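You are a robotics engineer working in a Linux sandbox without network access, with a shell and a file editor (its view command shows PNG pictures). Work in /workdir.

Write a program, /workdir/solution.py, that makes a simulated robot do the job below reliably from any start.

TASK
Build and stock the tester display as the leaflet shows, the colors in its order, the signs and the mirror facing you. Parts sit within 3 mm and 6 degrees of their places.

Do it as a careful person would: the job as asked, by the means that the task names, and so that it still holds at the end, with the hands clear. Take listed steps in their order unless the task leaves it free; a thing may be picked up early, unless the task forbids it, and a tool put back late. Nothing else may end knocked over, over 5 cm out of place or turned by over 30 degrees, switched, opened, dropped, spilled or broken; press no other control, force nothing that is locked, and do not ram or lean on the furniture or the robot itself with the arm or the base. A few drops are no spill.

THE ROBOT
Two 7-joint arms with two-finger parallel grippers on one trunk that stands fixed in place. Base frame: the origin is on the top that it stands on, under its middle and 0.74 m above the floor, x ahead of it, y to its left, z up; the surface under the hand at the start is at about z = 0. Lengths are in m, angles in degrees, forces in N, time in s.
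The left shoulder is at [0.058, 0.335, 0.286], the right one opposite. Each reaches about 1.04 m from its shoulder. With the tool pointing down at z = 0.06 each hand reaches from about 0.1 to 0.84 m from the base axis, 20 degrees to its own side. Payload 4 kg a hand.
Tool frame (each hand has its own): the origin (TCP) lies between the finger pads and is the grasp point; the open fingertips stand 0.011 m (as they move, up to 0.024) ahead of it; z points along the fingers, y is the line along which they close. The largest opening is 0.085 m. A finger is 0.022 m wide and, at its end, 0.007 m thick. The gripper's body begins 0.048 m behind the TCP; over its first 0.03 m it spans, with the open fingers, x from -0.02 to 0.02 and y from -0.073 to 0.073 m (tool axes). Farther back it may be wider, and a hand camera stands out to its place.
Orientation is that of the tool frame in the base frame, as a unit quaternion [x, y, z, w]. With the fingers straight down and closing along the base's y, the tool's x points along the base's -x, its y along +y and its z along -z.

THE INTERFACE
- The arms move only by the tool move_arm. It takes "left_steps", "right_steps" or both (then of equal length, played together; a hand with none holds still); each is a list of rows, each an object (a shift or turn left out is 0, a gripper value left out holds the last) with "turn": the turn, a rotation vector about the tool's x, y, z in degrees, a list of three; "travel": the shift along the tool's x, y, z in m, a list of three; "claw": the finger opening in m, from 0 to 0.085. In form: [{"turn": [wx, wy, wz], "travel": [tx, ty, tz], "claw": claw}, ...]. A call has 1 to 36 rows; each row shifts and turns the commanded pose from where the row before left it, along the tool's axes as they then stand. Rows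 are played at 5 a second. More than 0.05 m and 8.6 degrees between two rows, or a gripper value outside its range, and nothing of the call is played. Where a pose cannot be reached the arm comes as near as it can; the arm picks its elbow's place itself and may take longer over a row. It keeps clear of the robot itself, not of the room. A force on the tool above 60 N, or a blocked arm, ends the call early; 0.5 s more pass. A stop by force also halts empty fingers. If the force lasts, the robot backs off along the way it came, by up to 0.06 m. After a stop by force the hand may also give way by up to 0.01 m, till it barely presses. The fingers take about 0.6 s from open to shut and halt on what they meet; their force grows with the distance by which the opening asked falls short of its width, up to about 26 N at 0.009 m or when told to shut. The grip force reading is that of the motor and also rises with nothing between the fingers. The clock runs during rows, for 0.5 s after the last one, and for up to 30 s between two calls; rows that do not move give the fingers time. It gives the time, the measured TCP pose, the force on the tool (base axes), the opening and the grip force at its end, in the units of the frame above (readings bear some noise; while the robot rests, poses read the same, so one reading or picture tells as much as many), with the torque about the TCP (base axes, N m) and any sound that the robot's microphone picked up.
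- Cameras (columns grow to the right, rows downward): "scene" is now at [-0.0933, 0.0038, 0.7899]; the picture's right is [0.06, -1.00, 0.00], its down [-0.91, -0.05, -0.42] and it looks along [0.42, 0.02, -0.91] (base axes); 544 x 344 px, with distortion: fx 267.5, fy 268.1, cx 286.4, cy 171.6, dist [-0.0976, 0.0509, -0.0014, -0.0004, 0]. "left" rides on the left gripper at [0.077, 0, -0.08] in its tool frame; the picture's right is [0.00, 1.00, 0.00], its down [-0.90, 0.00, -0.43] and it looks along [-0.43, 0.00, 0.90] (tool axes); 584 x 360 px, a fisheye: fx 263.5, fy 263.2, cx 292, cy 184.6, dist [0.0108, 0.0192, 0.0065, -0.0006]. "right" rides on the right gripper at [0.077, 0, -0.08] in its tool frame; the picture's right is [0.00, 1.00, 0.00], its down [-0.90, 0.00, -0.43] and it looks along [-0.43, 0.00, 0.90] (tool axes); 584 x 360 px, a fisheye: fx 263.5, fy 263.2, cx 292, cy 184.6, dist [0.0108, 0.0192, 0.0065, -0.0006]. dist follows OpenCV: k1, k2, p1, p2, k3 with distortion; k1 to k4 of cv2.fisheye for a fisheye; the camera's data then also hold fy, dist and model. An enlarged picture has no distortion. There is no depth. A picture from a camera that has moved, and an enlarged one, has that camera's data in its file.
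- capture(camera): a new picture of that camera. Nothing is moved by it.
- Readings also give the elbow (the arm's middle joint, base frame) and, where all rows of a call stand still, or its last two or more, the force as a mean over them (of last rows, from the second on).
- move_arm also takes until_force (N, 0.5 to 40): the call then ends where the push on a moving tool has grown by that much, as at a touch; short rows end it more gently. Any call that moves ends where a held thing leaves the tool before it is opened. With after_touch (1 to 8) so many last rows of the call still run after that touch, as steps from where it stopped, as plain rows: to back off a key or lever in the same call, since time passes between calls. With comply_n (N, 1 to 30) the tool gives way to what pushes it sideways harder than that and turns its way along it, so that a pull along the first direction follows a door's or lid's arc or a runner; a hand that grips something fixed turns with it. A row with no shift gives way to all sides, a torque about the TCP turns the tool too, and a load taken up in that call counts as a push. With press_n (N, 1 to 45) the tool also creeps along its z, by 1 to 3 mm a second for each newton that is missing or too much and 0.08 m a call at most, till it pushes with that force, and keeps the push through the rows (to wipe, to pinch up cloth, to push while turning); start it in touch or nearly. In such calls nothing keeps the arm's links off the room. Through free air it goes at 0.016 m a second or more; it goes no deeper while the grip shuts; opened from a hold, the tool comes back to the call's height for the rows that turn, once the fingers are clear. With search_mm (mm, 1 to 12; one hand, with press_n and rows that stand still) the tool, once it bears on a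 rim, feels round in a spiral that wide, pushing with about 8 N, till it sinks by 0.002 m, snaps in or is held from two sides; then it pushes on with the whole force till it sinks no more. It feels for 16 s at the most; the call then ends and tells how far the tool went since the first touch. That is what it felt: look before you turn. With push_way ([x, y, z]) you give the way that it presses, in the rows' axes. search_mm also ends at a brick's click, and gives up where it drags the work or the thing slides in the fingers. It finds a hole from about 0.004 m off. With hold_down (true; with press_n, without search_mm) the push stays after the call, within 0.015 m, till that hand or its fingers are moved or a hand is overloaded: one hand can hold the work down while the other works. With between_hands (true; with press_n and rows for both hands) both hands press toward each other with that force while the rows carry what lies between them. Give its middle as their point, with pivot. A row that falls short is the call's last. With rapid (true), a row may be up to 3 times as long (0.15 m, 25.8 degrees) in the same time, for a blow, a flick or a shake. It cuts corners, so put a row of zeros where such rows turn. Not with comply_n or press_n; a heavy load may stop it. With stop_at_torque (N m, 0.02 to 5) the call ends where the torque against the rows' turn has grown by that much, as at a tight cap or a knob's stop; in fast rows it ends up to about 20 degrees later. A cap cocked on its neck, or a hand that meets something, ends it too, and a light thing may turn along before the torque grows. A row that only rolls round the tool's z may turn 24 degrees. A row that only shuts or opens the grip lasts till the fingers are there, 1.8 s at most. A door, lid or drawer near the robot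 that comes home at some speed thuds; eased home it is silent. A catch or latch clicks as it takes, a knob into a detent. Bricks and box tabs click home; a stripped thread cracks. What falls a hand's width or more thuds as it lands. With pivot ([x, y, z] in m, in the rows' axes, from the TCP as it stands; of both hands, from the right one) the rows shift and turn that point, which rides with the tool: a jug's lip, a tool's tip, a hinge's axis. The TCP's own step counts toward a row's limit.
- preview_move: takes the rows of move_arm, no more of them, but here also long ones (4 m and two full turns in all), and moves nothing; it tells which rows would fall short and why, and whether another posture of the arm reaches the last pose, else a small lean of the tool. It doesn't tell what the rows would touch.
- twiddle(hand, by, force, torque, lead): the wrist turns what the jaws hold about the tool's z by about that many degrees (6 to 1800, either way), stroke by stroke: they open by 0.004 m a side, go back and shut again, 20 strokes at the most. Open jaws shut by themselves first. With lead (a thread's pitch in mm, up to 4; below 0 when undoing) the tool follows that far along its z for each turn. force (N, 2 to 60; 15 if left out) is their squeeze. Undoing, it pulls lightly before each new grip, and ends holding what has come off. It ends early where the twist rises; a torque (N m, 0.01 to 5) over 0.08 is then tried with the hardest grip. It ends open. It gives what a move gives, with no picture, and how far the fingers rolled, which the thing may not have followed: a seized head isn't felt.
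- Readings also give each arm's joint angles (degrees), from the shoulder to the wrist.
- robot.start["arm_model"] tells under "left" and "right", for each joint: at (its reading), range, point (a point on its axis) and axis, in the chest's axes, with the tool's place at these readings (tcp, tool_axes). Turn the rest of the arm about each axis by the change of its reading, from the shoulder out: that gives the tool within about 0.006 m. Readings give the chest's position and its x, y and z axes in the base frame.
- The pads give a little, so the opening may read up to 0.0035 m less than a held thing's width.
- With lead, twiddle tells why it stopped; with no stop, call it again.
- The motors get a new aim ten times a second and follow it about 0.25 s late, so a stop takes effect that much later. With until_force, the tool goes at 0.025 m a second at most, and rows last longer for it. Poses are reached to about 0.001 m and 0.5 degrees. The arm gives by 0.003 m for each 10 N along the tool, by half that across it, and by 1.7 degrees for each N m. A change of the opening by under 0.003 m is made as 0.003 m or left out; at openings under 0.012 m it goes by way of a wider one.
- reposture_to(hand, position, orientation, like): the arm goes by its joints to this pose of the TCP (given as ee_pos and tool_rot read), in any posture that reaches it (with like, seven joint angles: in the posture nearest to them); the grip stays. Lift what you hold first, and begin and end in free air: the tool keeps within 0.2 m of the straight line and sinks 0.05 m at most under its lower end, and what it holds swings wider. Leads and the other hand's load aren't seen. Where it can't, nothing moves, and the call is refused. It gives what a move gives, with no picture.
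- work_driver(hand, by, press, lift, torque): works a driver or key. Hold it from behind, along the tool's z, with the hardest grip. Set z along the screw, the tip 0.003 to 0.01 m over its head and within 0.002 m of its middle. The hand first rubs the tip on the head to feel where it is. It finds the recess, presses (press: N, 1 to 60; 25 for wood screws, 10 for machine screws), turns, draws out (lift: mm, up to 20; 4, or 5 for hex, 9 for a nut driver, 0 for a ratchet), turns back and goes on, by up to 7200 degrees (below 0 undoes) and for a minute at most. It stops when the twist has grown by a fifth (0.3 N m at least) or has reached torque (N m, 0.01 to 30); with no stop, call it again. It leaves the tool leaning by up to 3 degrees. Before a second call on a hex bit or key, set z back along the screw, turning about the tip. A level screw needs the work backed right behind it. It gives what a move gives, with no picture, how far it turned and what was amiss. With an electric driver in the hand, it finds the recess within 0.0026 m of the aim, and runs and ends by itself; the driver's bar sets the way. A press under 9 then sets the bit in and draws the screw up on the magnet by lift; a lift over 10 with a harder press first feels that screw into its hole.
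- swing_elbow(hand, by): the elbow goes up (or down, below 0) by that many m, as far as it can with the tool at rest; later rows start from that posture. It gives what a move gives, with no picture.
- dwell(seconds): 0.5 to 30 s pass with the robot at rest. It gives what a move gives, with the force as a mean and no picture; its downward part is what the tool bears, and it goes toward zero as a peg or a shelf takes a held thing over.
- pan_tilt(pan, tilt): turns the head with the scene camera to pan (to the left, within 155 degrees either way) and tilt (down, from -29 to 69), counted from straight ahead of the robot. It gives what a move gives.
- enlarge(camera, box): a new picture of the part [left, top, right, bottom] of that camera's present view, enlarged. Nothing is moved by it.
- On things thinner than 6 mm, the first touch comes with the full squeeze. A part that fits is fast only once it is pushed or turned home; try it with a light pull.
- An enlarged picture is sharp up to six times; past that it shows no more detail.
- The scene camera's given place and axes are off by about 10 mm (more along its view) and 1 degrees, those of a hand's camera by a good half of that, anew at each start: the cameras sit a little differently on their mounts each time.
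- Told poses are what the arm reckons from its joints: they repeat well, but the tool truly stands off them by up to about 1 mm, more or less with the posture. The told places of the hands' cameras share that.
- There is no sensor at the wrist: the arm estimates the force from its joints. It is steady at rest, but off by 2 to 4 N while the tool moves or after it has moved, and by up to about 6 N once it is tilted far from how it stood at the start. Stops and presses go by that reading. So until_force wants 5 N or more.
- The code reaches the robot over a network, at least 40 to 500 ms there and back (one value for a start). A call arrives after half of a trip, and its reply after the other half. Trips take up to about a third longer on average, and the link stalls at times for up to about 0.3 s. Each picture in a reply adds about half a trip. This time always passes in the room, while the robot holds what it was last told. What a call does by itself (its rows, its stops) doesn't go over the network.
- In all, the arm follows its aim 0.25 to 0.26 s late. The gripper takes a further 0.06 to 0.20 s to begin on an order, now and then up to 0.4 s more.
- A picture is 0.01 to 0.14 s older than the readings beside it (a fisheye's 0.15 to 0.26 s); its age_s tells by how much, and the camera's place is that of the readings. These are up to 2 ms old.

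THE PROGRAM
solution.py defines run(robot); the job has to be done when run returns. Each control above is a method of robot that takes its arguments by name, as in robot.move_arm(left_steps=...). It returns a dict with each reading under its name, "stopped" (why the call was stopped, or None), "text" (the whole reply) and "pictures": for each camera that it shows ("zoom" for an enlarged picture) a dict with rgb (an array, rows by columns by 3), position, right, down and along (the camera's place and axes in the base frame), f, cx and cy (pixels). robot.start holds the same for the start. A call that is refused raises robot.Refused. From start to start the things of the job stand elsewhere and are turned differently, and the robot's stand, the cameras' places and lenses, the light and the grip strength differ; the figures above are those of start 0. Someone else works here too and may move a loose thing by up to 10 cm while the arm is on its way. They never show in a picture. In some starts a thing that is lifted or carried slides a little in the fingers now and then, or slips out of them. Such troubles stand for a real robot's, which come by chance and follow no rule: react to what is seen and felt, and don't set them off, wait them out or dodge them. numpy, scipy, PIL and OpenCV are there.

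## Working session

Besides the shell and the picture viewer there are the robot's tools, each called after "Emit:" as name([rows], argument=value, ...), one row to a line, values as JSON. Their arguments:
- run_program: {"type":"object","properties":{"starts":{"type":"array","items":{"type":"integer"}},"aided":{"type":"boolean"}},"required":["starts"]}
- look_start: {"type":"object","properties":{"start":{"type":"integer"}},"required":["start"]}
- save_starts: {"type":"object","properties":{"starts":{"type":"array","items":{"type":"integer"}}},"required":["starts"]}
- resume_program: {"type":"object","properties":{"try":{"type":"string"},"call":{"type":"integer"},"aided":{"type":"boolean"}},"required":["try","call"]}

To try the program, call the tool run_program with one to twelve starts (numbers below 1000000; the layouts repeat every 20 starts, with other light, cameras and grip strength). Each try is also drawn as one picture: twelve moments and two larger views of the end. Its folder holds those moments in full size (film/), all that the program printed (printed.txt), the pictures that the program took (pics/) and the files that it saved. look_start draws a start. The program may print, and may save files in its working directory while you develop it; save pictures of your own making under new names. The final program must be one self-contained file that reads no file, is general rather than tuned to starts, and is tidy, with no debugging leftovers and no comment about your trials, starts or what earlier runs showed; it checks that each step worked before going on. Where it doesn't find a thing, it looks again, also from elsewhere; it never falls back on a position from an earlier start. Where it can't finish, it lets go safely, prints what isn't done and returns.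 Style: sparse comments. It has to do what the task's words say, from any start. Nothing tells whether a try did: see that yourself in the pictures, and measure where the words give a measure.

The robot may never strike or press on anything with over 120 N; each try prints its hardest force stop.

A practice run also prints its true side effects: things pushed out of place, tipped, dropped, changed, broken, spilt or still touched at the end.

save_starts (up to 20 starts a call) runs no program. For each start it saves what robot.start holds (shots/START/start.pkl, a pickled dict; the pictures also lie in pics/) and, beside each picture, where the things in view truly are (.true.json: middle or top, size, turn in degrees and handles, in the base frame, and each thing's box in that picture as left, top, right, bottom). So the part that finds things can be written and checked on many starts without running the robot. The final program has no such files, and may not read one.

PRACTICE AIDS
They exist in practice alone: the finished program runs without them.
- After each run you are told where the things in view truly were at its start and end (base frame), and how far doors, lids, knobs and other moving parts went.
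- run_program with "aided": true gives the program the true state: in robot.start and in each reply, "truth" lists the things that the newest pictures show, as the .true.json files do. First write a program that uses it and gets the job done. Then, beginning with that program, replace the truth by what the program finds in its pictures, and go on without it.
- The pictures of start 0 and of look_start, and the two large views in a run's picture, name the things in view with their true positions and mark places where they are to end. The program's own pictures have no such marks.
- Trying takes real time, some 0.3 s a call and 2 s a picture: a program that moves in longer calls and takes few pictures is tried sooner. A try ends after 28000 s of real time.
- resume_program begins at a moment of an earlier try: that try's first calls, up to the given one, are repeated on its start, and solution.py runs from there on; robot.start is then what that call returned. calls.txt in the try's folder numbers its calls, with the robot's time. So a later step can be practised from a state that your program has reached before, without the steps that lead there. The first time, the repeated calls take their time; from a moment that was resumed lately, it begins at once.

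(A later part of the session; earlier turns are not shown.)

```bash
cd /workdir && cat src/a_geom.py src/b_parts.py
```

```text
"""Builds and stocks the tester display.

Parts are found by fitting their outlines to enlarged pictures. Each one is measured again
in the hand, set over its place, eased in under a force limit, and checked afterwards.
"""
import collections
import contextlib
import copy
import functools
import heapq
import itertools

import cv2
import numpy as np
from numpy.linalg import inv
from scipy.ndimage import gaussian_filter1d, map_coordinates
from scipy.optimize import least_squares
from scipy.spatial.transform import Rotation

MM = 0.001
DEG = np.pi / 180
X, Y, Z = np.eye(3)


# ---------------------------------------------------------------- poses (4 x 4)

def frame(position=(0, 0, 0), rotation=None):
    pose = np.eye(4)
    pose[:3, 3] = position
    if rotation is not None:
        pose[:3, :3] = rotation
    return pose


def shift(x=0.0, y=0.0, z=0.0):
    return frame((x, y, z))


def turn(axis, degrees):
    return frame(rotation=Rotation.from_rotvec(np.multiply(axis, degrees * DEG)).as_matrix())


def nudge(six):
    return frame(six[:3], Rotation.from_rotvec(six[3:6]).as_matrix())


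def offset_of(pose):
    return np.r_[pose[:3, 3], Rotation.from_matrix(pose[:3, :3]).as_rotvec()]


def carry(pose, points):
    return np.asarray(points) @ pose[:3, :3].T + pose[:3, 3]


def unit(v):
    return v / (np.linalg.norm(v, axis=-1, keepdims=True) + 1e-12)


def heading(pose):
    return np.arctan2(pose[1, 0], pose[0, 0]) / DEG


def lean(pose):
    return np.arccos(np.clip(pose[2, 2], -1, 1)) / DEG


def toppled(pose):
    return lean(pose) > 5


def level(pose):
    return frame(pose[:3, 3]) @ turn(Z, heading(pose))


def corners(low, high):
    return np.array(list(itertools.product(*zip(low, high))), float)


# ---------------------------------------------------------------- shapes

def rectangle(x0, x1, y0, y1):
    return np.array([[x0, y0], [x1, y0], [x1, y1], [x0, y1]], float)


def circle(radius, x=0.0, y=0.0, sides=48):
    a = np.arange(sides) * 2 * np.pi / sides
    return np.c_[x + radius * np.cos(a), y + radius * np.sin(a)]


class Shape:
    """Convex solids, seen by their outline, and rims, seen as the border of a bright face."""

    def __init__(self, cue=None, spacing=2 * MM):
        self.cue, self.spacing = cue, spacing
        self.solids = []
        self.boxes = []
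        self.edges = np.zeros((0, 14))   # point, tangent, two face normals, rounding, is a rim

    def _edge(self, a, b, first, second, rounding, rim):
        length = np.linalg.norm(b - a)
        count = max(1, int(length / self.spacing), min(4, int(length / MM)))
        points = a + np.outer((np.arange(count) + 0.5) / count, b - a)
        rest = np.tile(np.r_[unit(b - a), first, second, rounding, rim], (count, 1))
        self.edges = np.vstack([self.edges, np.c_[points, rest]])

    def prism(self, outline, low, high, pose=np.eye(4), rounding=0.0, drawn=True):
        """Adds a solid; outline, low and high are in mm."""
        outline, low, high, rounding = outline * MM, low * MM, high * MM, rounding * MM
        axis = pose[:3, 2]
        under, over = (carry(pose, np.c_[outline, np.full(len(outline), z)]) for z in (low, high))
        walls = unit(np.cross(np.roll(under, -1, 0) - under, axis))
        normals = np.vstack([walls, -axis, axis])
        anchors = np.vstack([under, under[0], over[0]])
        self.solids.append(np.c_[normals, (normals * anchors).sum(1)])
        both = np.vstack([under, over])
        self.boxes.append((both.min(0), both.max(0)))
        if drawn:
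            before = np.roll(walls, 1, 0)
            inset = rounding * (walls + before) / (1 + (walls * before).sum(1, keepdims=True))
            under, over = under - inset + rounding * axis, over - inset - rounding * axis
            for i in range(len(outline)):
                j = (i + 1) % len(outline)
                self._edge(under[i], under[j], walls[i], -axis, rounding, 0)
                self._edge(over[i], over[j], walls[i], axis, rounding, 0)
                self._edge(under[i], over[i], walls[i], before[i], rounding, 0)
        return self

    def box(self, x0, x1, y0, y1, z0, z1, **more):
        return self.prism(rectangle(x0, x1, y0, y1), z0, z1, **more)

    def rim(self, outline, z, hole=True, pose=np.eye(4)):
        points = carry(pose, np.c_[outline, np.full(len(outline), z)] * MM)
        axis = pose[:3, 2]
        for a, b in zip(points, np.roll(points, -1, 0)):
            outward = unit(np.cross(b - a, axis))
            self._edge(a, b, axis, -outward if hole else outward, 0, 1)
        return self

    def line(self, a, b, face, outward):
        """Adds one stretch of a face's border."""
        self._edge(np.multiply(a, MM), np.multiply(b, MM), face, outward, 0, 1)
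        return self

    def band(self, outline, low, high):
        """Adds the borders of a stripe round a solid."""
        for z, inward in ((low, Z), (high, -Z)):
            points = np.c_[outline, np.full(len(outline), z)] * MM
            for a, b in zip(points, np.roll(points, -1, 0)):
                self._edge(a, b, unit(np.cross(b - a, Z)), inward, 0, 1)
        return self

    def only(self, chosen):
        """The same shape, seen only by some of its edge points."""
        less = copy.copy(self)
        less.edges = self.edges[chosen]
        return less

    def above(self, z):
        return self.only(self.edges[:, 2] >= z)

    def starkest(self, eye):
        """Leaves out the rims with a wall in view below them, whose foot could pass for the rim."""
        e = self.edges
        return self.only((e[:, 13] == 0) | ((e[:, 9:12] * unit(eye - e[:, :3])).sum(1) < 0.02))

    @property
    def hull(self):
        return np.vstack([corners(*box) for box in self.boxes])

    def skin(self):
        """Points all over the boxes around the solids."""
        clouds = []
        for low, high in self.boxes:
            lines = [np.linspace(a, b, int((b - a) / (9 * MM)) + 2) for a, b in zip(low, high)]
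            grid = np.array(list(itertools.product(*lines)))
            clouds.append(grid[((grid == low) | (grid == high)).any(1)])
        return np.vstack(clouds)

    def gap_to(self, points):
        return min(np.maximum(low - points, points - high).max(1).min(initial=1.0)
                   for low, high in self.boxes)

    def crossed(self, eye, points, reach):
        """Which rays from eye through points meet a solid before reach times their length."""
        rays = points - eye
        hit = np.zeros(len(points), bool)
        for planes in self.solids:
            slope = rays @ planes[:, :3].T
            slope[np.abs(slope) < 1e-12] = 1e-12
            t = (planes[:, 3] - planes[:, :3] @ eye) / slope
            enter = np.where(slope < 0, t, 0).max(1)
            leave = np.where(slope > 0, t, np.inf).min(1)
            hit |= (enter < leave) & (enter < reach)
        return hit

    def seen_from(self, eye):
        """Visible edge points with their tangents and the way out of the part."""
        e = self.edges
        rim = e[:, 13] > 0
        sight = unit(eye - e[:, :3])
        first, second = (e[:, 6:9] * sight).sum(1), (e[:, 9:12] * sight).sum(1)
        keep = np.where(rim, first > 0.15, first * second < 0)
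        e, rim, sight = e[keep], rim[keep], sight[keep]
        out = unit(np.cross(e[:, 3:6], sight))
        away = np.where(rim[:, None], e[:, 9:12], e[:, 6:9] + e[:, 9:12])
        out *= np.sign((out * away).sum(1))[:, None]
        points = e[:, :3] + out * e[:, 12:13]
        hidden = np.where(rim, self.crossed(eye, points, 0.995),
                          self.crossed(eye, points + out * 0.6 * MM, np.inf))
        return points[~hidden], e[~hidden, 3:6], out[~hidden]


# ---------------------------------------------------------------- pictures

class Picture:
    """One picture; told is the camera's pose as given, pose the corrected one."""

    def __init__(self, data, correction=np.eye(4), balance=1.0, blockers=()):
        self.data = data
        self.rgb = (data['rgb'] * balance).astype(np.float32)
        axes = np.c_[data['right'], data['down'], data['along']]
        self.told = frame(data['position'], Rotation.from_matrix(axes).as_matrix())
        self.pose = self.told @ correction
        self.blockers = list(blockers)
        self._cues = {}

    def cue(self, rule):
        if rule not in self._cues:
            self._cues[rule] = rule(self.rgb).astype(np.float32)
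        return self._cues[rule]

    def image_of(self, points):
        """Pixels of points given in the camera's frame."""
        d = self.data
        x, y, z = np.moveaxis(points, -1, 0)
        if d.get('model') == 'fisheye':
            r = np.hypot(x, y) + 1e-12
            angle = np.arctan2(r, z)
            scale = angle * np.polyval([*d['dist'][::-1], 1], np.minimum(angle, 1.6) ** 2) / r
            a, b = x * scale, y * scale
        else:
            z = np.maximum(z, 1e-4)
            a, b = x / z, y / z
            if d.get('model') == 'radial':
                k1, k2, p1, p2, k3 = d['dist']
                r2 = a * a + b * b
                scale = np.polyval([k3, k2, k1, 1], r2)
                a, b = (a * scale + 2 * p1 * a * b + p2 * (r2 + 2 * a * a),
                        b * scale + 2 * p2 * a * b + p1 * (r2 + 2 * b * b))
        return np.stack([d['f'] * a + d['cx'], d.get('fy', d['f']) * b + d['cy']], -1)

    def pixels(self, points):
        return self.image_of(carry(inv(self.pose), points))

    def inside(self, pixels, margin=0):
        height, width = self.rgb.shape[:2]
        return ((pixels >= margin) & (pixels <= (width - 1 - margin, height - 1 - margin))).all(-1)

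    def sample(self, image, pixels, order=1):
        return map_coordinates(image, [pixels[..., 1], pixels[..., 0]], order=order, mode='nearest')

    def outline(self, shape, seen_as, blockers=()):
        """Edge points of a shape posed as seen_as in the camera, their pixels and normals."""
        eye = inv(seen_as)[:3, 3]
        points, tangents, out = shape.seen_from(eye)
        in_camera = carry(seen_as, points)
        keep = in_camera[:, 2] > 0.01
        for other, pose in [*self.blockers, *blockers]:
            to_other = inv(pose) @ self.pose
            keep &= ~other.crossed(to_other[:3, 3], carry(to_other, in_camera), 0.995)
        points, tangents, out = points[keep], tangents[keep], out[keep]
        at, ahead, beside = (self.image_of(carry(seen_as, points + d * 1e-4))
                             for d in (0, tangents, out))
        along = unit(ahead - at)
        normals = np.c_[-along[:, 1], along[:, 0]]
        normals *= np.sign((normals * (beside - at)).sum(1))[:, None]
        clear = np.linalg.norm(ahead - at, axis=1) > 0.04 * np.linalg.norm(beside - at, axis=1)
        return points[clear], at[clear], normals[clear]

    def find_edges(self, shape, seen_as, reach, blockers=()):
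        """For each edge point, the clearest fall of the shape's cue within reach pixels."""
        points, at, normals = self.outline(shape, seen_as, blockers)
        keep = self.inside(at, 5)
        points, at, normals = points[keep], at[keep], normals[keep]
        if not len(points):
            return points, at, normals, np.zeros(0)
        steps = np.arange(-reach - 3, reach + 3.01, 0.5)
        line = at[:, None] + steps[None, :, None] * normals[:, None]
        along = np.c_[-normals[:, 1], normals[:, 0]][:, None]
        cue = self.cue(shape.cue)
        profile = np.mean([self.sample(cue, line + k * along) for k in (-2, -1, 0, 1, 2)], 0)
        fall = -2 * gaussian_filter1d(profile, 1.8, axis=1, order=1, mode='nearest')
        middle = fall[:, 1:-1]
        peak = (middle >= fall[:, :-2]) & (middle > fall[:, 2:]) & (np.abs(steps[1:-1]) <= reach)
        merit = np.where(peak, middle * np.exp(-0.5 * (steps[1:-1] / reach) ** 2), 0)
        best = merit.argmax(1) + 1
        rows = np.arange(len(points))
        left, top, right = (fall[rows, best + k] for k in (-1, 0, 1))
        fine = np.clip((left - right) / np.minimum(left - 2 * top + right, -1e-9) / 2, -0.5, 0.5)
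        found = at + (steps[best] + 0.5 * fine)[:, None] * normals
        return points, found, normals, np.where(merit.max(1) > 0, top, 0)


# ---------------------------------------------------------------- fitting

EDGE_FLOOR = 1.5


def fit(terms, spread, reaches):
    """Finds the parameters that lay shapes on their edges in the pictures.

    A term is (picture, shape, parameters -> the shape's pose in that camera, what may hide it);
    spread is how far each parameter may lie from zero. Gives them and the share of the edges met.
    """
    spread = np.asarray(spread, float)
    x = np.zeros(len(spread))
    share = 0.0
    for reach in reaches:
        matches = [picture.find_edges(shape, posed(x), reach, blockers)
                   for picture, shape, posed, blockers in terms]

        def misses(values):
            return [((picture.image_of(carry(posed(values), points)) - found) * normals).sum(1)
                    for (picture, _, posed, _), (points, found, normals, _) in zip(terms, matches)]

        strength = np.concatenate([m[3] for m in matches])
        trust = np.clip(strength / EDGE_FLOOR - 0.7, 0, 1)
        miss = np.concatenate(misses(x))
        slopes = np.stack([(np.concatenate(misses(x + step)) - miss) / 1e-3
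                           for step in np.diag(spread * 1e-3)], 1)
        step = np.zeros(len(x))
        for width in np.geomspace(reach, max(reach / 6, 0.5), 6):
            weight = 0.5 * trust / (1 + ((miss + slopes @ step) / width) ** 2) ** 2
            normal = slopes.T @ (slopes * weight[:, None]) + np.eye(len(x))
            step = -np.linalg.solve(normal, slopes.T @ (weight * miss) + x / spread)
        x = x + step * spread
        met = (np.abs(np.concatenate(misses(x))) < 1.2) & (strength > EDGE_FLOOR)
        share = float(met.sum() / max(len(met), 30))
    return x, share


def patch(span, step):
    """Level offsets that cover a square."""
    line = np.arange(-span, span + step / 2, step)
    return np.array([(dx, dy, 0) for dx in line for dy in line])


def spun(pose, angles):
    return [frame(pose[:3, 3]) @ turn(Z, a) @ frame(rotation=pose[:3, :3]) for a in angles]


def sweep(picture, shape, poses, offsets, step, blockers=(), allowed=None, crop=False, grain=0.1):
    """The pose, moved by one of the offsets, that best suits the picture, and a score up to 1.
    One outline serves for the offsets within a square of side grain."""
    to_camera = inv(picture.pose)
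    middle = carry(to_camera @ poses[0], shape.hull.mean(0))
    blur = max(1.0, 0.6 * step * picture.data['f'] / max(middle[2], 0.05))
    rise_y, rise_x = np.gradient(cv2.GaussianBlur(picture.cue(shape.cue), (0, 0), blur) * blur)

    def scores(points, normals, offsets):
        at = picture.pixels(points + offsets[:, None])
        inside = picture.inside(at)
        col, row = np.moveaxis(np.rint(at * inside[..., None]).astype(int), -1, 0)
< truncated lines 365-417 >
...* way(WOOD_HUE))
    return lambda rgb: rgb @ weights


def hsv(rgb):
    return cv2.cvtColor(np.float32(rgb) / 255, cv2.COLOR_RGB2HSV)


def hue_gap(a, b):
    return np.abs((np.subtract(a, b) + 180) % 360 - 180)


def coloured(hue, leeway, least, most=1.0, rivals=()):
    def mask(rgb):
        h, s, v = np.moveaxis(hsv(cv2.blur(rgb, (3, 3))), -1, 0)
        limit = functools.reduce(np.minimum, (hue_gap(h, rival) for rival in rivals), leeway)
        return (hue_gap(h, hue) <= limit) & (s > least) & (s <= most) & (v > 0.1)
    return mask


def whitish(rgb):
    _, s, v = np.moveaxis(hsv(cv2.blur(rgb, (3, 3))), -1, 0)
    return (s < 0.15) & (v > 0.6 * np.percentile(v, 90))


def white_balance(rgb):
    pixels = rgb.reshape(-1, 3).astype(float) + 1
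    pixels = pixels[(np.ptp(pixels, axis=1) < 0.3 * pixels.max(1)) & (pixels.max(1) < 250)]
    grey = np.median(pixels[pixels.sum(1) >= np.percentile(pixels.sum(1), 60)], 0)
    return grey.mean() / grey


# ---------------------------------------------------------------- the kit
# Each part's frame has its origin under its middle and, in the display, the plinth's axes:
# x to the back, y to the left, z up. Shapes are in mm.

WOOD_HUE, PANEL_HUE = 35, 328
TRAY_FLOOR = 4 * MM
TESTER_WELLS = (74, 38, -38, -74)
POT_WELLS = (60, 0, -60)
STEP_X, SIDE_Y = 29, 105


def fingertip(opening):
    """How far the fingertips stand ahead of the TCP."""
    swing = np.arcsin(opening / 0.1143 - 0.103)
    return 0.024 + 0.05715 * (np.cos(swing) - np.cos(0.103))


def tray(x0, x1, y0, y1, holders):
    """A tray's rim and its holders, each given by its middle, half sizes and height."""
    shape = Shape(bright, 3 * MM)
    for wall in ((x0, x0 + 6, y0, y1), (x1 - 6, x1, y0, y1), (x0, x1, y0, y0 + 6), (x0, x1, y1 - 6, y1)):
        shape.box(*wall, 0, 8, drawn=False)
    for x, y, dx, dy, height in holders:
        sides = x - dx, x + dx, y - dy, y + dy
        shape.box(*sides, 0, height - 0.1, drawn=False).rim(rectangle(*sides), height, hole=False)
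    return shape


PANEL_TRAY = tray(-135, 135, -40, 210, [(-64, 0, 48, 12, 14), (64, 0, 48, 12, 14)])
TESTER_TRAY = tray(-230, 40, -125, 125, [(0, 0, 12, 88, 45), (-60, 55, 10, 41.5, 12),
                                         (-60, -60, 14, 14, 22), (-120, 0, 17, 95, 16)])

Grip = collections.namedtuple('Grip', 'pose width opening')   # the hand's pose on the part


class Part:
    """A part, its seat in the plinth's frame, and where it was last seen."""

    hand = 'right'                  # the hand that is tried first
    stands_on = ('plinth',)
    play = 0.5 * MM                 # clearance on each side in its seat
    sunk = 0.0                      # how deep it stands in its holder on the tray
    headings = range(-30, 31, 3)    # how it may be turned as it waits
    spins = (0,)                    # turns about its z that leave it the same
    wobble = (0.3, 0.3, 1.5)        # how far it may be off its expected turn, in degrees
    slack = (4, 0.3, 4, 0.3, 4, 0.3)   # how it may lie in the fingers, in mm and degrees
    slides, swings = (0, 2, 4, 6, 8, 10, 13), (0,)   # where to start the search for that
    yaws, rolls = (0, 180), (0,)    # ways to take it; at yaw 0 the fingers close along y
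    tips = (0, 10, -10, 20, -20, 30, -30, 45, -45)
    mask = None                     # its colour
    marks = np.zeros((0, 3))        # points on it that have this colour
    extra = ()                      # further shapes that mark it
    headroom = 2.5 * MM             # over its seat's rim while it is lined up
    aside = (0, 0)                  # where it is held while the hand looks at its seat
    details = ()                    # spots on it that need a closer look
    guides = ()                     # shapes on its carrier to go by where it hides the others
    stands_free = False             # whether it may be set down without a holder
    lying = ()                      # turns from upright that lay it flat
    pinches = ()                    # (axis, width, point) in mm to take it by when it has toppled

    def __init__(self, name, x, y, z):
        self.name = name
        self.seat = shift(x * MM, y * MM, z * MM)
        self.pose = None
        self.home = None            # where it was taken from
        self.fell_at = None
        self.fitted = False
        self.barred = []            # places of the wrist from which it could not be taken

    @property
    def shapes(self):
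        return (self.shape, *self.extra)

    @property
    def middle(self):
        return (self.shape.hull.min(0) + self.shape.hull.max(0)) / 2

    def landmarks(self, eye):
        """The shapes to measure it by, from this point in the base frame."""
        return self.shapes

    @property
    def showing(self):
        """The shapes that show while it stands in a holder, the most telling one first."""
        return tuple(shape.above(self.sunk) for shape in self.shapes)

    def resting(self, turned):
        """Its pose when it is turned so and rests on the origin."""
        lowest = carry(turned, self.shape.hull)[:, 2].min()
        return shift(*-carry(turned, self.middle)[:2], -lowest) @ turned

    def tumbles(self):
        """Groups of ways that it may have come to lie; one without pinches is sought near upright."""
        if not self.pinches:
            for tilt in range(-30, 31, 6):
                yield spun(self.resting(turn(X, tilt)), self.headings)
            return
        for tilt, half in itertools.product(range(0, 181, 15), (0, 180)):
            for spin in np.arange(0, 360 / len(self.spins), 15 / max(np.sin(tilt * DEG), 0.01)):
                yield spun(self.resting(turn(Y, tilt) @ turn(Z, spin)), range(half, half + 180, 10))

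    def grips(self):
        """Grips on the upright part, each with how awkward it is. The pads bear at touch,
        and their tips reach past it; a positive tip leans the hand away from its camera."""
        back = fingertip(self.width) - self.past
        for (rank, yaw), roll, tip in itertools.product(enumerate(self.yaws), self.rolls, self.tips):
            pose = frame(self.touch) @ turn(Z, yaw) @ turn(X, roll) @ turn(Y, 180 + tip) @ shift(z=-back)
            yield (rank + abs(roll) / 10 + max(tip / 10, -tip / 7),
                   Grip(pose, self.width, min(self.width + self.room, 0.085)))

    def rescue_grips(self, lying):
        """Grips from above on the part as it lies, down to ones with just a corner of the pads."""
        for (axis, width, point), sign, tip in itertools.product(self.pinches, (1, -1), range(0, 360, 15)):
            across = np.roll(axis, 1)
            axes = np.c_[across, sign * axis, sign * np.cross(across, axis)]
            hand = frame(np.multiply(point, MM), axes) @ turn(Y, tip)
            if (lying @ hand)[2, 2] > -0.55:
                continue
            for aside, past in itertools.product((0, 5, -5, 10, -10), (12, 8, 5, 3, 1.5)):
                pose = hand @ shift(aside * MM, 0, past * MM - fingertip(width * MM))
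                own = carry(inv(pose), self.shape.skin)
                if min(gripper(width + 1).gap_to(own), WRIST.gap_to(own)) > 0:
                    yield abs(aside) / 5 + 20 / past, Grip(pose, width * MM, min((width + 9) * MM, 0.085))


class Plinth(Part):
    shape = Shape(warm, 4 * MM).box(-80, 80, -130, 130, 0, 22).box(60, 78, -91, 91, 10, 48)
    slots = (Shape(bright).box(60, 78, -91, 91, 10, 47.5, drawn=False)
             .rim(rectangle(-40.5, 40.5, SIDE_Y - 3.5, SIDE_Y + 3.5), 22)
             .rim(rectangle(-40.5, 40.5, -SIDE_Y - 3.5, -SIDE_Y + 3.5), 22)
             .rim(rectangle(-70.2, -65.8, -35.5, 35.5), 22)
             .rim(rectangle(66.5, 71.5, -80.3, 80.3), 48))
    edge = (Shape(warm, 1.5 * MM).box(-80, 80, -130, 130, 0, 21.6, rounding=1)
            .box(60, 78, -91, 91, 10, 48, drawn=False))
    mouth = Shape(bright, 1 * MM).rim(rectangle(-70.2, -65.8, -35.5, 35.5), 22)
    throat = Shape(bright).rim(circle(2.4, 69, 78.1, 96), 46).only(slice(10, 28))
    mask = staticmethod(coloured(WOOD_HUE, 12, 0.22, 0.65))
    marks = np.array([(x, y, 22) for x in (-50, 0, 40) for y in (-80, 0, 80)]) * MM

    def landmarks(self, eye):
        return (self.slots.starkest(carry(inv(self.pose), eye)),)


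class Side(Part):
    hand = 'left'
    sunk = 15 * MM
    width, room, depth = 55 * MM, 14 * MM, 14 * MM
    touch, past, yaws = (28.5 * MM, 0, 60 * MM), 10 * MM, (90, -90)
    slack = (3, 0.4, 3, 0.3, 3, 1)
    lying = (turn(Y, 90) @ turn(Z, 90), turn(Y, 90) @ turn(Z, -90))
    pinches = ((X, 55, (28.5, 0, 60)), (X, 55, (28.5, 0, 45)), (X, 80, (0, 0, 7)),
               (Y, 6, (28, 0, 60)), (Y, 6, (44, 0, 35)), (Y, 6, (-44, 0, 23)), (Y, 6, (0, 0, 12)))
    feet = np.array([(-40, 0, 0), (40, 0, 0)]) * MM
    mask = staticmethod(coloured(PANEL_HUE, 16, 0.3, 0.75))
    marks = np.array([(15, 0, 40), (45, 0, 40), (28, 0, 65), (-29, 0, 30), (-48, 0, 25)]) * MM
    shape = (Shape(magenta, 1.5 * MM)
             .box(-56, 4, -3, 3, 14, 32, rounding=0.4).box(1, 56, -3, 3, 14, 72, rounding=0.4)
             .box(-40, -18, -3, 3, 27, 44, rounding=1).box(18, 40, -3, 3, 67, 84, rounding=1)
             .box(-40, 40, -3, 3, 0, 17, rounding=0.5))


class Tier(Part):
    hand = 'left'
    stands_on = ('left side', 'right side')
    headings = range(-120, -59, 2)
    spins = (0, 180)
    play = 0.8 * MM
    width, room, depth = 52 * MM, 14 * MM, 12 * MM
    touch, past, yaws = (0, 0, 10 * MM), 7 * MM, (90, -90)
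    slack = (4, 0.5, 3, 0.7, 4, 0.3)
    feet = np.array([(0, -SIDE_Y, 0), (0, SIDE_Y, 0)]) * MM
    mask = staticmethod(whitish)
    marks = np.array([(x, y, 16) for x in (-21, 21) for y in (-92, -30, 30, 92)]) * MM

    def __init__(self, name, x, z, wells):
        super().__init__(name, x, 0, z)
        self.shape = Shape(bright, 1.5 * MM).box(-26, 26, -118, 118, 0, 15.9, drawn=False)
        self.shape.rim(rectangle(-25.9, 25.9, -117.9, 117.9), 16, hole=False)
        for outline in [rectangle(-11.8, 11.8, y - 3.8, y + 3.8) for y in (-SIDE_Y, SIDE_Y)] + wells:
            self.shape.rim(outline, 16)


class Mirror(Part):
    stands_on = ('tester tier',)
    sunk = 22 * MM
    width, room, depth = 48 * MM, 20 * MM, 12 * MM
    touch, past = (0, 0, 54 * MM), 15 * MM
    yaws, rolls, tips = (0,), (0, 15, -15, 25, -25, 35, -35), (0, 10, -10)
    slack = (3, 0.4, 3, 4, 4, 3)
    feet = np.array([(0, -5, 0), (0, 5, 0)]) * MM
    face = shift(z=54 * MM) @ turn(Y, -90)
    shape = (Shape(dark, 1 * MM).prism(circle(24), -4, 4, face, rounding=0.3)
             .box(-5, 5, -5, 5, 0, 32, rounding=0.3))
    extra = (Shape(dark, 1 * MM).rim(circle(23.9), 4, False, face).rim(circle(21.55), 4, True, face),)


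class Round(Part):
    headings = (0,)
    spins = tuple(range(0, 360, 15))
    wobble = (0.3, 0.3, 0.01)
    stands_free = True
    lying = (turn(Y, 90),)
    feet = np.zeros((1, 3))

    def paint(self, hue, rivals):
        """Gives it its hue; rivals are those of the others of its kind."""
        self.mask = coloured(hue, 28, 0.33, rivals=rivals)
        self.outline = circle(self.width / 2 / MM - 0.03, sides=64)
        self.shape = Shape(tint(hue), 1 * MM).prism(self.outline, self.taper, self.height, rounding=self.rounding)


class Tester(Round):
    stands_on = ('tester tier',)
    sunk = 16 * MM
    width, room, depth = 20 * MM, 18 * MM, 12 * MM
    touch, past, yaws = (0, 0, 66 * MM), 14 * MM, (-90, 90, 0, 180)
    taper, height, rounding = 2.5, 78, 1.0
    slack = (4, 0.3, 4, 0.4, 4, 0.01)
    pinches = (*((Y, 20, (0, 0, z)) for z in (62, 45, 28, 12)), (Z, 78, (0, 0, 39)))
    marks = np.array([(0, 0, 62), (0, 0, 69), (0, 0, 76)]) * MM

    def paint(self, hue, rivals):
        super().paint(hue, rivals)
        self.shape.band(self.outline, 51.4, 55.3)


class Pot(Round):
    stands_on = ('pot tier',)
    play = 0.6 * MM
    width, room, depth = 40 * MM, 22 * MM, 12 * MM
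    touch, past, yaws = (0, 0, 25 * MM), 8 * MM, (0, 15, -15, 180, 30, -30)
    tips = (*Part.tips, 5, -5, 15, -15, 25, -25, 37, -37, 60, -60)
    taper, height, rounding = 0, 32, 1.6
    slack = (4, 0.3, 4, 0.7, 4, 0.01)
    pinches = ((Y, 40, (0, 0, 22)), (Y, 40, (0, 0, 12)), (Z, 32, (0, 0, 16)))
    marks = np.c_[circle(15.5, sides=6), np.full(6, 32)] * MM
    extra = (Shape(palest, 1 * MM).rim(circle(11), 32, hole=False),)


class SmallSign(Part):
    sunk = 12 * MM
    width, room, depth = 70 * MM, 14 * MM, 14 * MM
    touch, past, yaws = (-3 * MM, 0, 32 * MM), 10 * MM, (0,)
    slack = (3, 0.4, 3, 1, 4, 3)
    swings = (0, -3, 3, -6, 6)
    guides = (Plinth.mouth,)
    details = (corners((-8, -38, -14), (8, 38, 0)) * MM,)
    feet = np.array([(0, -35, 0), (0, 35, 0)]) * MM
    shape = Shape(dark, 1.5 * MM).box(-1.9, 1.9, -34.6, 34.6, 0.2, 41.8, rounding=0.4)
    face = frame((-2 * MM, 0, 0), np.c_[-Y, Z, -X])
    letter_t = np.array([(-27.2, 33.85), (-27.2, 32.25), (-24.05, 32.25), (-24.05, 23.85),
                         (-22, 23.85), (-22, 32.25), (-18.8, 32.25), (-18.8, 33.85)])
    letter_e = np.array([(18.2, 33.85), (18.2, 23.85), (26.2, 23.85), (26.2, 25.45), (20.3, 25.45),
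                         (20.3, 28.1), (25.5, 28.1), (25.5, 29.75), (20.3, 29.75), (20.3, 32.25),
                         (25.9, 32.25), (25.9, 33.85)])
    extra = (Shape(bright, 0.7 * MM).box(-1.9, 2, -35, 35, 0, 42, drawn=False)
             .rim(letter_t, 0, False, face).rim(letter_e, 0, False, face),)

    @property
    def showing(self):
        return super().showing[::-1]


class Header(Part):
    sunk = 48 * MM
    width, room, depth = 4 * MM, 20 * MM, 40 * MM
    touch, past, yaws = (0, 20 * MM, 190 * MM), 18 * MM, (-90,)
    tips = (-10, 0, 10)
    wobble = (0.2, 0.2, 1.5)
    slack = (0.3, 1, 5, 0.3, 2, 0.3)
    slides, swings = (0, 7, -7), (0, *np.arange(-6, 6.1, 0.8))
    guides = (Plinth.edge, Plinth.throat)
    aside, headroom = (18 * MM, 0), 8 * MM
    details = (corners((0, 60, 0), (0, 90, 80)) * MM,)
    feet = np.array([(0, -80, 0), (0, 80, 0)]) * MM
    mask = staticmethod(coloured(PANEL_HUE, 22, 0.15))
    marks = np.array([(0, y, z) for y in (-60, 0, 60) for z in (65, 95)]) * MM
    shape = Shape(magenta, 3 * MM).box(-2, 2, -80, 80, 0, 210, rounding=0.4)
    extra = (Shape(magenta, 0.1 * MM).line((-1.2, 80, 0), (1.2, 80, 0), Z, Y),)


def kit():
    """The parts in the leaflet's order."""
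    tester_wells = [circle(10.55, 0, y) for y in TESTER_WELLS] + [rectangle(-5.5, 5.5, -5.5, 5.5)]
    return [Side('left side', 0, SIDE_Y, 8), Side('right side', 0, -SIDE_Y, 8),
            Tier('pot tier', -STEP_X, 40, [circle(20.6, 0, y) for y in POT_WELLS]),
            Tier('tester tier', STEP_X, 80, tester_wells),
            Mirror('mirror', STEP_X, 0, 84),
            *[Tester(f'tester {i + 1}', STEP_X, y, 84) for i, y in enumerate(TESTER_WELLS)][::-1],
            *[Pot(f'pot {i + 1}', -STEP_X, y, 44) for i, y in enumerate(POT_WELLS)],
            SmallSign('small sign', -68, 0, 8), Header('header sign', 69, 0, 8)]
```

```bash
cd /workdir && cat src/c_arm.py
```

```text
# ---------------------------------------------------------------- the robot

class Trouble(Exception):
    """A step didn't work."""


@functools.lru_cache(maxsize=None)
def gripper(opening_mm):
    half, tip = opening_mm / 2, fingertip(opening_mm * MM) / MM
    hand = Shape()
    for inner, outer, depth, z0, z1 in ((half, half + 8, 11.5, tip - 38, tip),
                                        (half + 6, half + 14, 11.5, tip - 38, tip - 10),
                                        (half + 2, half + 32, 19, -48, tip - 38)):
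        hand.box(-depth, depth, inner, outer, z0, z1, drawn=False)
        hand.box(-depth, depth, -outer, -inner, z0, z1, drawn=False)
    span = 64 + opening_mm * 9 / 85
    return hand.box(-20, 20, -span, span, -90, -48, drawn=False)


WRIST = (Shape().box(-38, 38, -42, 42, -150, -78, drawn=False)
         .box(-46, 46, -46, 46, -350, -140, drawn=False)
         .box(0, 100, -22, 22, -125, -66, drawn=False)
         .box(0, 85, -50, 50, -200, -140, drawn=False))
TRUNK = Shape().box(-100, 75, -30, 30, 70, 100, drawn=False).box(-100, 15, -30, 30, 100, 450, drawn=False)
BODY = np.vstack([TRUNK.skin]
                 + [np.c_[circle(radius, x, y), np.full(48, z)] * MM
                    for x, y, radius, low, high in ((0, 0, 55, 0, 80),
                                                    (58, 335, 52, 0, 220), (58, 335, 88, 220, 450),
                                                    (58, -335, 52, 0, 220), (58, -335, 88, 220, 450))
                    for z in range(low, high + 1, 10)])
SHOULDER = np.array([0.058, 0.335, 0.286])
UPPER_ARM, FOREARM, WRIST_BACK = 0.421, 0.314, 0.31
ELBOW_OUT = 30 * DEG
JOINT_LIMITS = np.array([168, 120, 168, 144, 168, 112, 168])
AIM_STEP = np.r_[[1 * MM] * 3, [0.5 * DEG] * 3]   # the arm's aim moves by whole such steps


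def wrist_of(tool):
    return tool[:3, 3] - WRIST_BACK * tool[:3, 2]


def between(start, end, share):
    twist = Rotation.from_matrix(start[:3, :3].T @ end[:3, :3]).as_rotvec()
    return frame(start[:3, 3] + share * (end[:3, 3] - start[:3, 3]),
                 start[:3, :3] @ Rotation.from_rotvec(share * twist).as_matrix())


def trace(poses, pace, twist=8.0):
    """Poses along straight lines through the given ones, pace and twist apart at most."""
    path = [poses[0]]
    for start, end in zip(poses, poses[1:]):
        step = offset_of(inv(start) @ end)
        count = int(np.ceil(max(np.linalg.norm(step[:3]) / pace,
                                np.linalg.norm(step[3:]) / DEG / twist, 1e-6)))
        path += [between(start, end, (i + 1) / count) for i in range(count)]
    return path


def as_rows(path):
    steps = [offset_of(inv(a) @ b) for a, b in zip(path, path[1:])]
    return [{'travel': s[:3].tolist(), 'turn': (s[3:] / DEG).tolist()} for s in steps]


class Link:
    """The robot and its latest readings."""

    def __init__(self, robot):
        self.robot, self.now = robot, dict(robot.start)

    def call(self, control, **arguments):
        try:
            reply = getattr(self.robot, control)(**arguments)
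        except self.robot.Refused as refusal:
            raise Trouble(f'{control} was refused: {refusal}') from None
        self.now.update(reply)
        return reply


class Camera:
    def __init__(self, link, name):
        self.link, self.name = link, name
        self.lens = link.robot.start['pictures'][name]
        self.balance = white_balance(self.lens['rgb'])
        self.correction = np.eye(4)

    def told_pose(self):
        return Picture(self.lens).told

    def in_the_way(self, told):
        return []

    def picture(self, data):
        picture = Picture(data, self.correction, self.balance)
        picture.blockers = self.in_the_way(picture.told)
        return picture

    def capture(self):
        return self.picture(self.link.call('capture', camera=self.name)['pictures'][self.name])

    def look(self, points, margin=4 * MM):
        """An enlarged picture of these points."""
        wide = Picture(self.lens)
        wide.pose = self.told_pose() @ self.correction
        around = (np.asarray(points)[:, None] + margin * np.vstack([np.eye(3), -np.eye(3)]))
        at = wide.pixels(around.reshape(-1, 3))
        size = np.array(wide.rgb.shape[1::-1]) - 1
        low, high = np.clip(at.min(0), 0, size), np.clip(at.max(0), 0, size)
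        half = np.maximum((high - low) / 2, size / 12)
        middle = np.clip((low + high) / 2, half, size - half)
        box = np.rint(np.r_[middle - half, middle + half]).astype(int).tolist()
        return self.picture(self.link.call('enlarge', camera=self.name, box=box)['pictures']['zoom'])


class Hand(Camera):
    def __init__(self, link, name):
        super().__init__(link, name)
        self.side = 1 if name == 'left' else -1
        self.mounts = [inv(self.pose) @ Picture(self.lens).told]
        self.held = None        # the part in the fingers
        self.hold = None        # its pose in the tool's frame
        self.span = 0.0         # its width between the pads

    def reading(self, what):
        return np.array(self.link.now[f'{self.name}_{what}'])

    @property
    def pose(self):
        return frame(self.reading('ee_pos'), Rotation.from_quat(self.reading('tool_rot')).as_matrix())

    @property
    def opening(self):
        return float(np.clip(self.reading('grip_width'), 0, 0.085))

    @property
    def mount(self):
        first = self.mounts[0]
        return first @ nudge(np.median([offset_of(inv(first) @ m) for m in self.mounts], 0))

    def told_pose(self):
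        return self.pose @ self.mount

    def picture(self, data):
        self.mounts.append(inv(self.pose) @ Picture(data).told)
        return super().picture(data)

    def tool_at(self, picture):
        return picture.told @ inv(self.mount)

    def in_the_way(self, told):
        return [(gripper(round(self.opening / MM)), told @ inv(self.mount)), (TRUNK, np.eye(4))]

    def posture(self, pose):
        """The joint angles at a pose with the elbow up and somewhat out."""
        x, z, tcp = pose[:3, [0, 2, 3]].T * (1, self.side, 1)
        wrist = tcp - WRIST_BACK * z - SHOULDER
        span, line = np.linalg.norm(wrist), unit(wrist)
        along = np.clip((UPPER_ARM ** 2 - FOREARM ** 2 + span ** 2) / (2 * span * UPPER_ARM), -1, 1)
        up = unit(Z - line[2] * line)
        out = np.cos(ELBOW_OUT) * up + np.sin(ELBOW_OUT) * np.cross(up, line)
        upper = along * line + np.sqrt(1 - along ** 2) * out
        links = np.array([Z, upper, unit(wrist - UPPER_ARM * upper), z])
        hinges = np.vstack([Y, unit(np.cross(links[:-1], links[1:])), np.cross(x, z)])
        joints = np.zeros(7)
        joints[1::2] = np.arccos(np.clip((links[:-1] * links[1:]).sum(1), -1, 1))
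        joints[0::2] = np.arctan2((np.cross(hinges[:-1], hinges[1:]) * links).sum(1),
                                  (hinges[:-1] * hinges[1:]).sum(1))
        return joints * (-1, 1, 1, 1, 1, 1, 1) / DEG

    def strain(self, pose):
        """How near a pose brings the arm to its limits; infinite beyond them."""
        joints = self.posture(pose)
        ahead, out, _ = wrist_of(pose) * (1, self.side, 1)
        past_the_trunk = out < -0.25 or (out < 0 and ahead < 0.1)
        if (np.abs(joints) > JOINT_LIMITS).any() or joints[3] < 20 or past_the_trunk:
            return np.inf
        elbow, wrist, roll = joints[[3, 5, 6]]
        return np.maximum(0, [(35 - elbow) / 10, 2 * (elbow - 141.5), (25 - wrist) / 10, (abs(roll) - 120) / 12]).sum()

    @property
    def awry(self):
        return np.abs(self.reading('joint angles') - self.posture(self.pose)).max() > 40

    def across(self, start, goal):
        """Poses from start to goal that turn the way round which the wrist allows."""
        shares = np.linspace(0, 1, 9)
        short = [between(start, goal, share) for share in shares]
        roll = np.array([self.posture(pose)[6] for pose in short])
        unwind = self.side * (np.unwrap(roll, period=360)[-1] - roll[-1])
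        return [spun(pose, [unwind * share])[0] for pose, share in zip(short, shares)]

    def reaches(self, *poses):
        rows = as_rows(trace([self.pose, *poses], 0.3, 60))
        reply = self.link.call('preview_move', **{f'{self.name}_steps': rows})
        if 'fall short' in reply['text']: note('  preview', len(rows), reply['text'])
        return 'fall short' not in reply['text']

    def play(self, rows, **options):
        """Plays rows; gives why they were stopped, if they were."""
        for first in range(0, len(rows), 36):
            reply = self.link.call('move_arm', **{f'{self.name}_steps': rows[first:first + 36]}, **options)
            if self.held and self.opening < self.span - 3.5 * MM:
                lost, self.held = self.held, None
                here = self.pose[:2, 3]
                lost.fell_at = here + np.clip((lost.home[:2, 3] - here) / 2, -0.05, 0.05)
                raise Trouble(f'the {lost.name} left the fingers')
            if reply['stopped'] or 'leant on' in reply['text']:
                return reply['stopped'] or 'it leant on something'
        return None

    def move(self, *poses, pace=None, claw=None, **options):
        pace = pace or (0.025 if self.held else 0.045)
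        rows = as_rows(trace([self.pose, *poses], pace, 6 if self.held else 8)) + [{}, {}]
        if claw is not None:
            rows[0]['claw'] = claw
        return self.play(rows, **options)

    def go(self, *poses, **options):
        """Moves through free air and makes sure that it arrived."""
        for _ in range(3):
            stopped = self.move(*poses, **options)
            miss = offset_of(inv(self.pose) @ poses[-1])
            off = np.linalg.norm(miss[:3]), np.linalg.norm(miss[3:])
            if stopped or off[0] > 0.01 or off[1] > 3 * DEG:
                break
            if off[0] < 1.8 * MM and off[1] < 1 * DEG:
                return
            poses = poses[-1:]
        raise Trouble(f'the {self.name} hand fell short ({stopped or "out of reach"})')

    def step(self, steps, **options):
        """Moves by whole aim steps along and about the base's axes."""
        delta, pose = np.multiply(steps, AIM_STEP), self.pose
        goal = frame(pose[:3, 3]) @ nudge(delta) @ frame(rotation=pose[:3, :3])
        return self.play(as_rows(trace([pose, goal], 2 * MM, 2)) + [{}], **options)

    def reposture(self, pose):
        """Goes to a pose by the joints, if the arm finds a way."""
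        try:
            self.link.call('reposture_to', hand=self.name, position=pose[:3, 3].tolist(),
                           orientation=Rotation.from_matrix(pose[:3, :3]).as_quat().tolist(),
                           like=self.posture(pose).tolist())
        except Trouble:
            note('  reposture refused')
            return False
        return True

    def claw(self, opening):
        self.play([{'claw': float(np.clip(opening, 0, 0.085))}, {}, {}])
```

```bash
cd /workdir && sed -n 355,390p src/a_geom.py && sed -n 1,32p src/b_parts.py && cat src/c_look.py
```

```text
    One outline serves for the offsets within a square of side grain."""
    to_camera = inv(picture.pose)
    middle = carry(to_camera @ poses[0], shape.hull.mean(0))
    blur = max(1.0, 0.6 * step * picture.data['f'] / max(middle[2], 0.05))
    rise_y, rise_x = np.gradient(cv2.GaussianBlur(picture.cue(shape.cue), (0, 0), blur) * blur)

    def scores(points, normals, offsets):
        at = picture.pixels(points + offsets[:, None])
        inside = picture.inside(at)
        col, row = np.moveaxis(np.rint(at * inside[..., None]).astype(int), -1, 0)
        gx, gy = rise_x[row, col], rise_y[row, col]
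        size = np.hypot(gx, gy) + 1e-6
        agreement = np.maximum(-(gx * normals[:, 0] + gy * normals[:, 1]) / size, 0)
        return (inside * agreement ** 4 * size / (size + EDGE_FLOOR)).mean(1)

    best = (0.0, poses[0])
    for pose in poses:
        left = offsets if allowed is None else offsets[allowed(pose, offsets)]
        cells = np.rint(left / grain).astype(int)
        for cell in np.unique(cells, axis=0):
            tried = left[(cells == cell).all(1)]
            there = frame(tried.mean(0)) @ pose
            points, at, normals = picture.outline(shape, to_camera @ there, blockers)
            if crop:
                points, normals = points[picture.inside(at)], normals[picture.inside(at)]
            if len(points) < 12:
                continue
            for count, kept in ((32, 60), (160, 1)):
                some = np.linspace(0, len(points) - 1, min(len(points), count)).astype(int)
                score = scores(carry(pose, points[some]), normals[some], tried)
                tried = tried[np.argsort(-score)[:kept]]
            if score.max() > best[0]:
                best = (float(score.max()), frame(tried[0]) @ pose)
    return best[1], best[0]


# ---------------------------------------------------------------- colours

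def bright(rgb):
    return rgb.mean(2)


def dark(rgb):
    return -16 * np.sqrt(rgb.mean(2) + 4)


def warm(rgb):
    return rgb[..., 0] - rgb[..., 2]


def magenta(rgb):
    return rgb[..., 0] / 2 + rgb[..., 2] / 2 - rgb[..., 1]


def palest(rgb):
    return rgb.min(2)


def tint(hue):
    """A cue that is high on this hue and low on grey and on wood."""
    def way(h):
        return unit(np.cos((h - np.array([0, 120, 240])) * DEG))
    weights = unit(way(hue) - 0.6 * max(0, way(hue) @ way(WOOD_HUE)) * way(WOOD_HUE))
    return lambda rgb: rgb @ weights


def hsv(rgb):
    return cv2.cvtColor(np.float32(rgb) / 255, cv2.COLOR_RGB2HSV)
# ---------------------------------------------------------------- finding things

def spread(*values):
    """Three lengths in mm and three angles in degrees."""
    return np.array(values) * np.r_[[MM] * 3, [DEG] * 3]


def settle_together(pictures, members, pivot, sigma, reaches):
    """The move that lays (shape, pose, what may hide it) members on their edges, and the share
    of these that were met. sigma is how far they may be off, in the axes of pivot."""
    def posed(picture, pose):
        to_camera, local = inv(picture.pose) @ pivot, inv(pivot) @ pose
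        return lambda x: to_camera @ nudge(x) @ local
    x, share = fit([(picture, shape, posed(picture, pose), blockers)
                    for picture in pictures for shape, pose, blockers in members], sigma, reaches)
    return pivot @ nudge(x) @ inv(pivot), share


def settle(picture, shapes, pose, sigma, blockers=(), reaches=(12, 6, 3, 2)):
    """Refines one thing's pose."""
    move, share = settle_together([picture], [(shape, pose, blockers) for shape in shapes],
                                  frame(pose[:3, 3]), sigma, reaches)
    return move @ pose, share


def best_of(fits):
    """Of (pose, share) pairs the first one, unless another is clearly better."""
    best = max(fits, key=lambda found: found[1])
    return fits[0] if fits[0][1] > best[1] - 0.02 else best


def on_colour(picture, rule, marks, taken=(), least=0.75):
    """A test for sweep: the marks lie on the right colour, and off the things already known."""
    def allowed(pose, offsets):
        good = np.ones(len(offsets), bool)
        if rule is not None:
            at = picture.pixels(carry(pose, marks) + offsets[:, None])
            good = (picture.sample(picture.cue(rule), at, 0) * picture.inside(at)).mean(1) > least
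        for shape, place in taken:
            low, high = shape.hull.min(0), shape.hull.max(0)
            local = carry(inv(place), carry(pose, marks.mean(0)) + offsets)
            good &= ~((local > low - 4 * MM) & (local < high + 4 * MM)).all(1)
        return good
    return allowed


def spot(picture, part, around, span, known):
    """Where in the picture the part stands upright, and how well it fits there."""
    shape = part.shape.above(part.sunk)
    marks = part.marks if part.mask else shape.hull.mean(0)[None]
    pose, score = sweep(picture, shape, spun(shift(*around[:2], TRAY_FLOOR), part.headings),
                        patch(span, 2.5 * MM), 2.5 * MM, (), on_colour(picture, part.mask, marks, known))
    if score < 0.25:
        return pose, 0.0
    turning = 3 if len(part.headings) > 1 else 0.01
    return settle(picture, part.showing, pose, spread(4, 4, 1, 0.2, 0.2, turning), known, (4, 3, 2))


def spot_fallen(pictures, part, around, known, trays):
    """The pose of a part that lies anyhow near a point, and the share of its edges met."""
    def fitted(pose, pictures, reaches):
        move, share = settle_together(pictures, [(shape, pose, known + trays) for shape in part.shapes],
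                                      frame(carry(pose, part.middle)), spread(10, 10, 15, 10, 10, 10), reaches)
        return move @ pose, share

    def merit(found):
        pose, share = found
        if any(np.linalg.norm(carry(pose, part.middle) - carry(place, part.middle)) < 15 * MM for _, place in known):
            return -np.inf
        return (share - 0.4) * sum(len(picture.outline(shape, inv(picture.pose) @ pose, known + trays)[0])
                                   for picture in pictures for shape in part.shapes)

    starts = [pose for pose in (part.pose, part.home) if pose is not None]
    offsets = patch(0.11, 4 * MM) + (*around, TRAY_FLOOR)
    for picture in pictures[:2] if part.mask else ():
        allowed = on_colour(picture, part.mask, part.marks, known, 0.45)
        rough = [sweep(picture, part.shape, poses, offsets, 4 * MM, allowed=allowed, grain=10)
                 for poses in part.tumbles()]
        starts += [fitted(pose, [picture], (24, 12, 6))[0]
                   for pose, _ in heapq.nlargest(16, rough, key=lambda found: found[1])]
    best = max((fitted(pose, pictures, (18, 10, 5, 3, 2)) for pose in starts), key=merit)
    return best if merit(best) > 0 else (best[0], 0.0)


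def in_fingers(pictures, part, tool, hold, span):
    """The pose of a held part, which may have slid or swung, and the share of its edges met."""
    def fitted(pose):
        def off_the_pads(shape):
            x, y, z = carry(inv(tool) @ pose, shape.edges[:, :3]).T
            return shape.only((np.abs(x) > 15 * MM) | (np.abs(y) < span / 2 - 2 * MM) | (z > fingertip(span) + 5 * MM))
        move, share = settle_together(pictures, [(off_the_pads(shape), pose, ()) for shape in part.shapes],
                                      tool, spread(*part.slack), (12, 6, 3, 2))
        return move @ pose, share

    return best_of([fitted(shift(z=-slide * MM) @ tool @ turn(Y, swing) @ hold)
                    for slide, swing in itertools.product(part.slides, part.swings)])


def read_leaflet(picture):
    """The hues of the testers and of the pots, each from left to right, in the view from above."""
    h, s, v = np.moveaxis(hsv(cv2.GaussianBlur(picture.rgb, (0, 0), 0.7)), -1, 0)
    paper = cv2.dilate(cv2.blur(v, (5, 5)), np.ones((41, 41)))
    ink = np.uint8((s > 0.25) | (v < 0.6 * paper))
    ink = cv2.morphologyEx(ink, cv2.MORPH_CLOSE, np.ones((3, 3)))
    board = np.float32([(80, 130), (-80, 130), (-80, -130), (80, -130)])
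    spots = [circle(4, STEP_X, y, 8) for y in TESTER_WELLS]
    spots += [circle(15, -STEP_X, y, 8) for y in POT_WELLS]
    blanks = np.array([(x, y) for x in (-47, -11, 11, 47) for y in (-90, -30, 30, 90)]
                      + [(-STEP_X, y) for y in POT_WELLS])
    for contour in cv2.findContours(ink, cv2.RETR_LIST, cv2.CHAIN_APPROX_SIMPLE)[0]:
        if cv2.contourArea(contour) < 1500:
            continue
        outline = cv2.convexHull(contour)
        quad = np.float32(cv2.approxPolyDP(outline, 0.03 * cv2.arcLength(outline, True), True))[:, 0]
        if len(quad) != 4:
            continue
        if cv2.contourArea(quad, True) > 0:
            quad = quad[::-1]
        for first in range(4):
            turned = np.roll(quad, -first, 0)
            mapping = cv2.getPerspectiveTransform(board, turned)

            def colours(points, mapping=mapping):
                at = cv2.perspectiveTransform(np.float32(points)[None], mapping)[0]
                return np.stack([picture.sample(picture.rgb[..., k], at) for k in range(3)], -1)
            dots = hsv(np.array([np.median(colours(points), 0) for points in spots])[None])[0]
            white = hsv(colours(blanks)[None])[0, :, 1] < 0.2
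            if dots[:, 1].min() > 0.35 and white.mean() > 0.85:
                return dots[:, 0].tolist()
    return None
```

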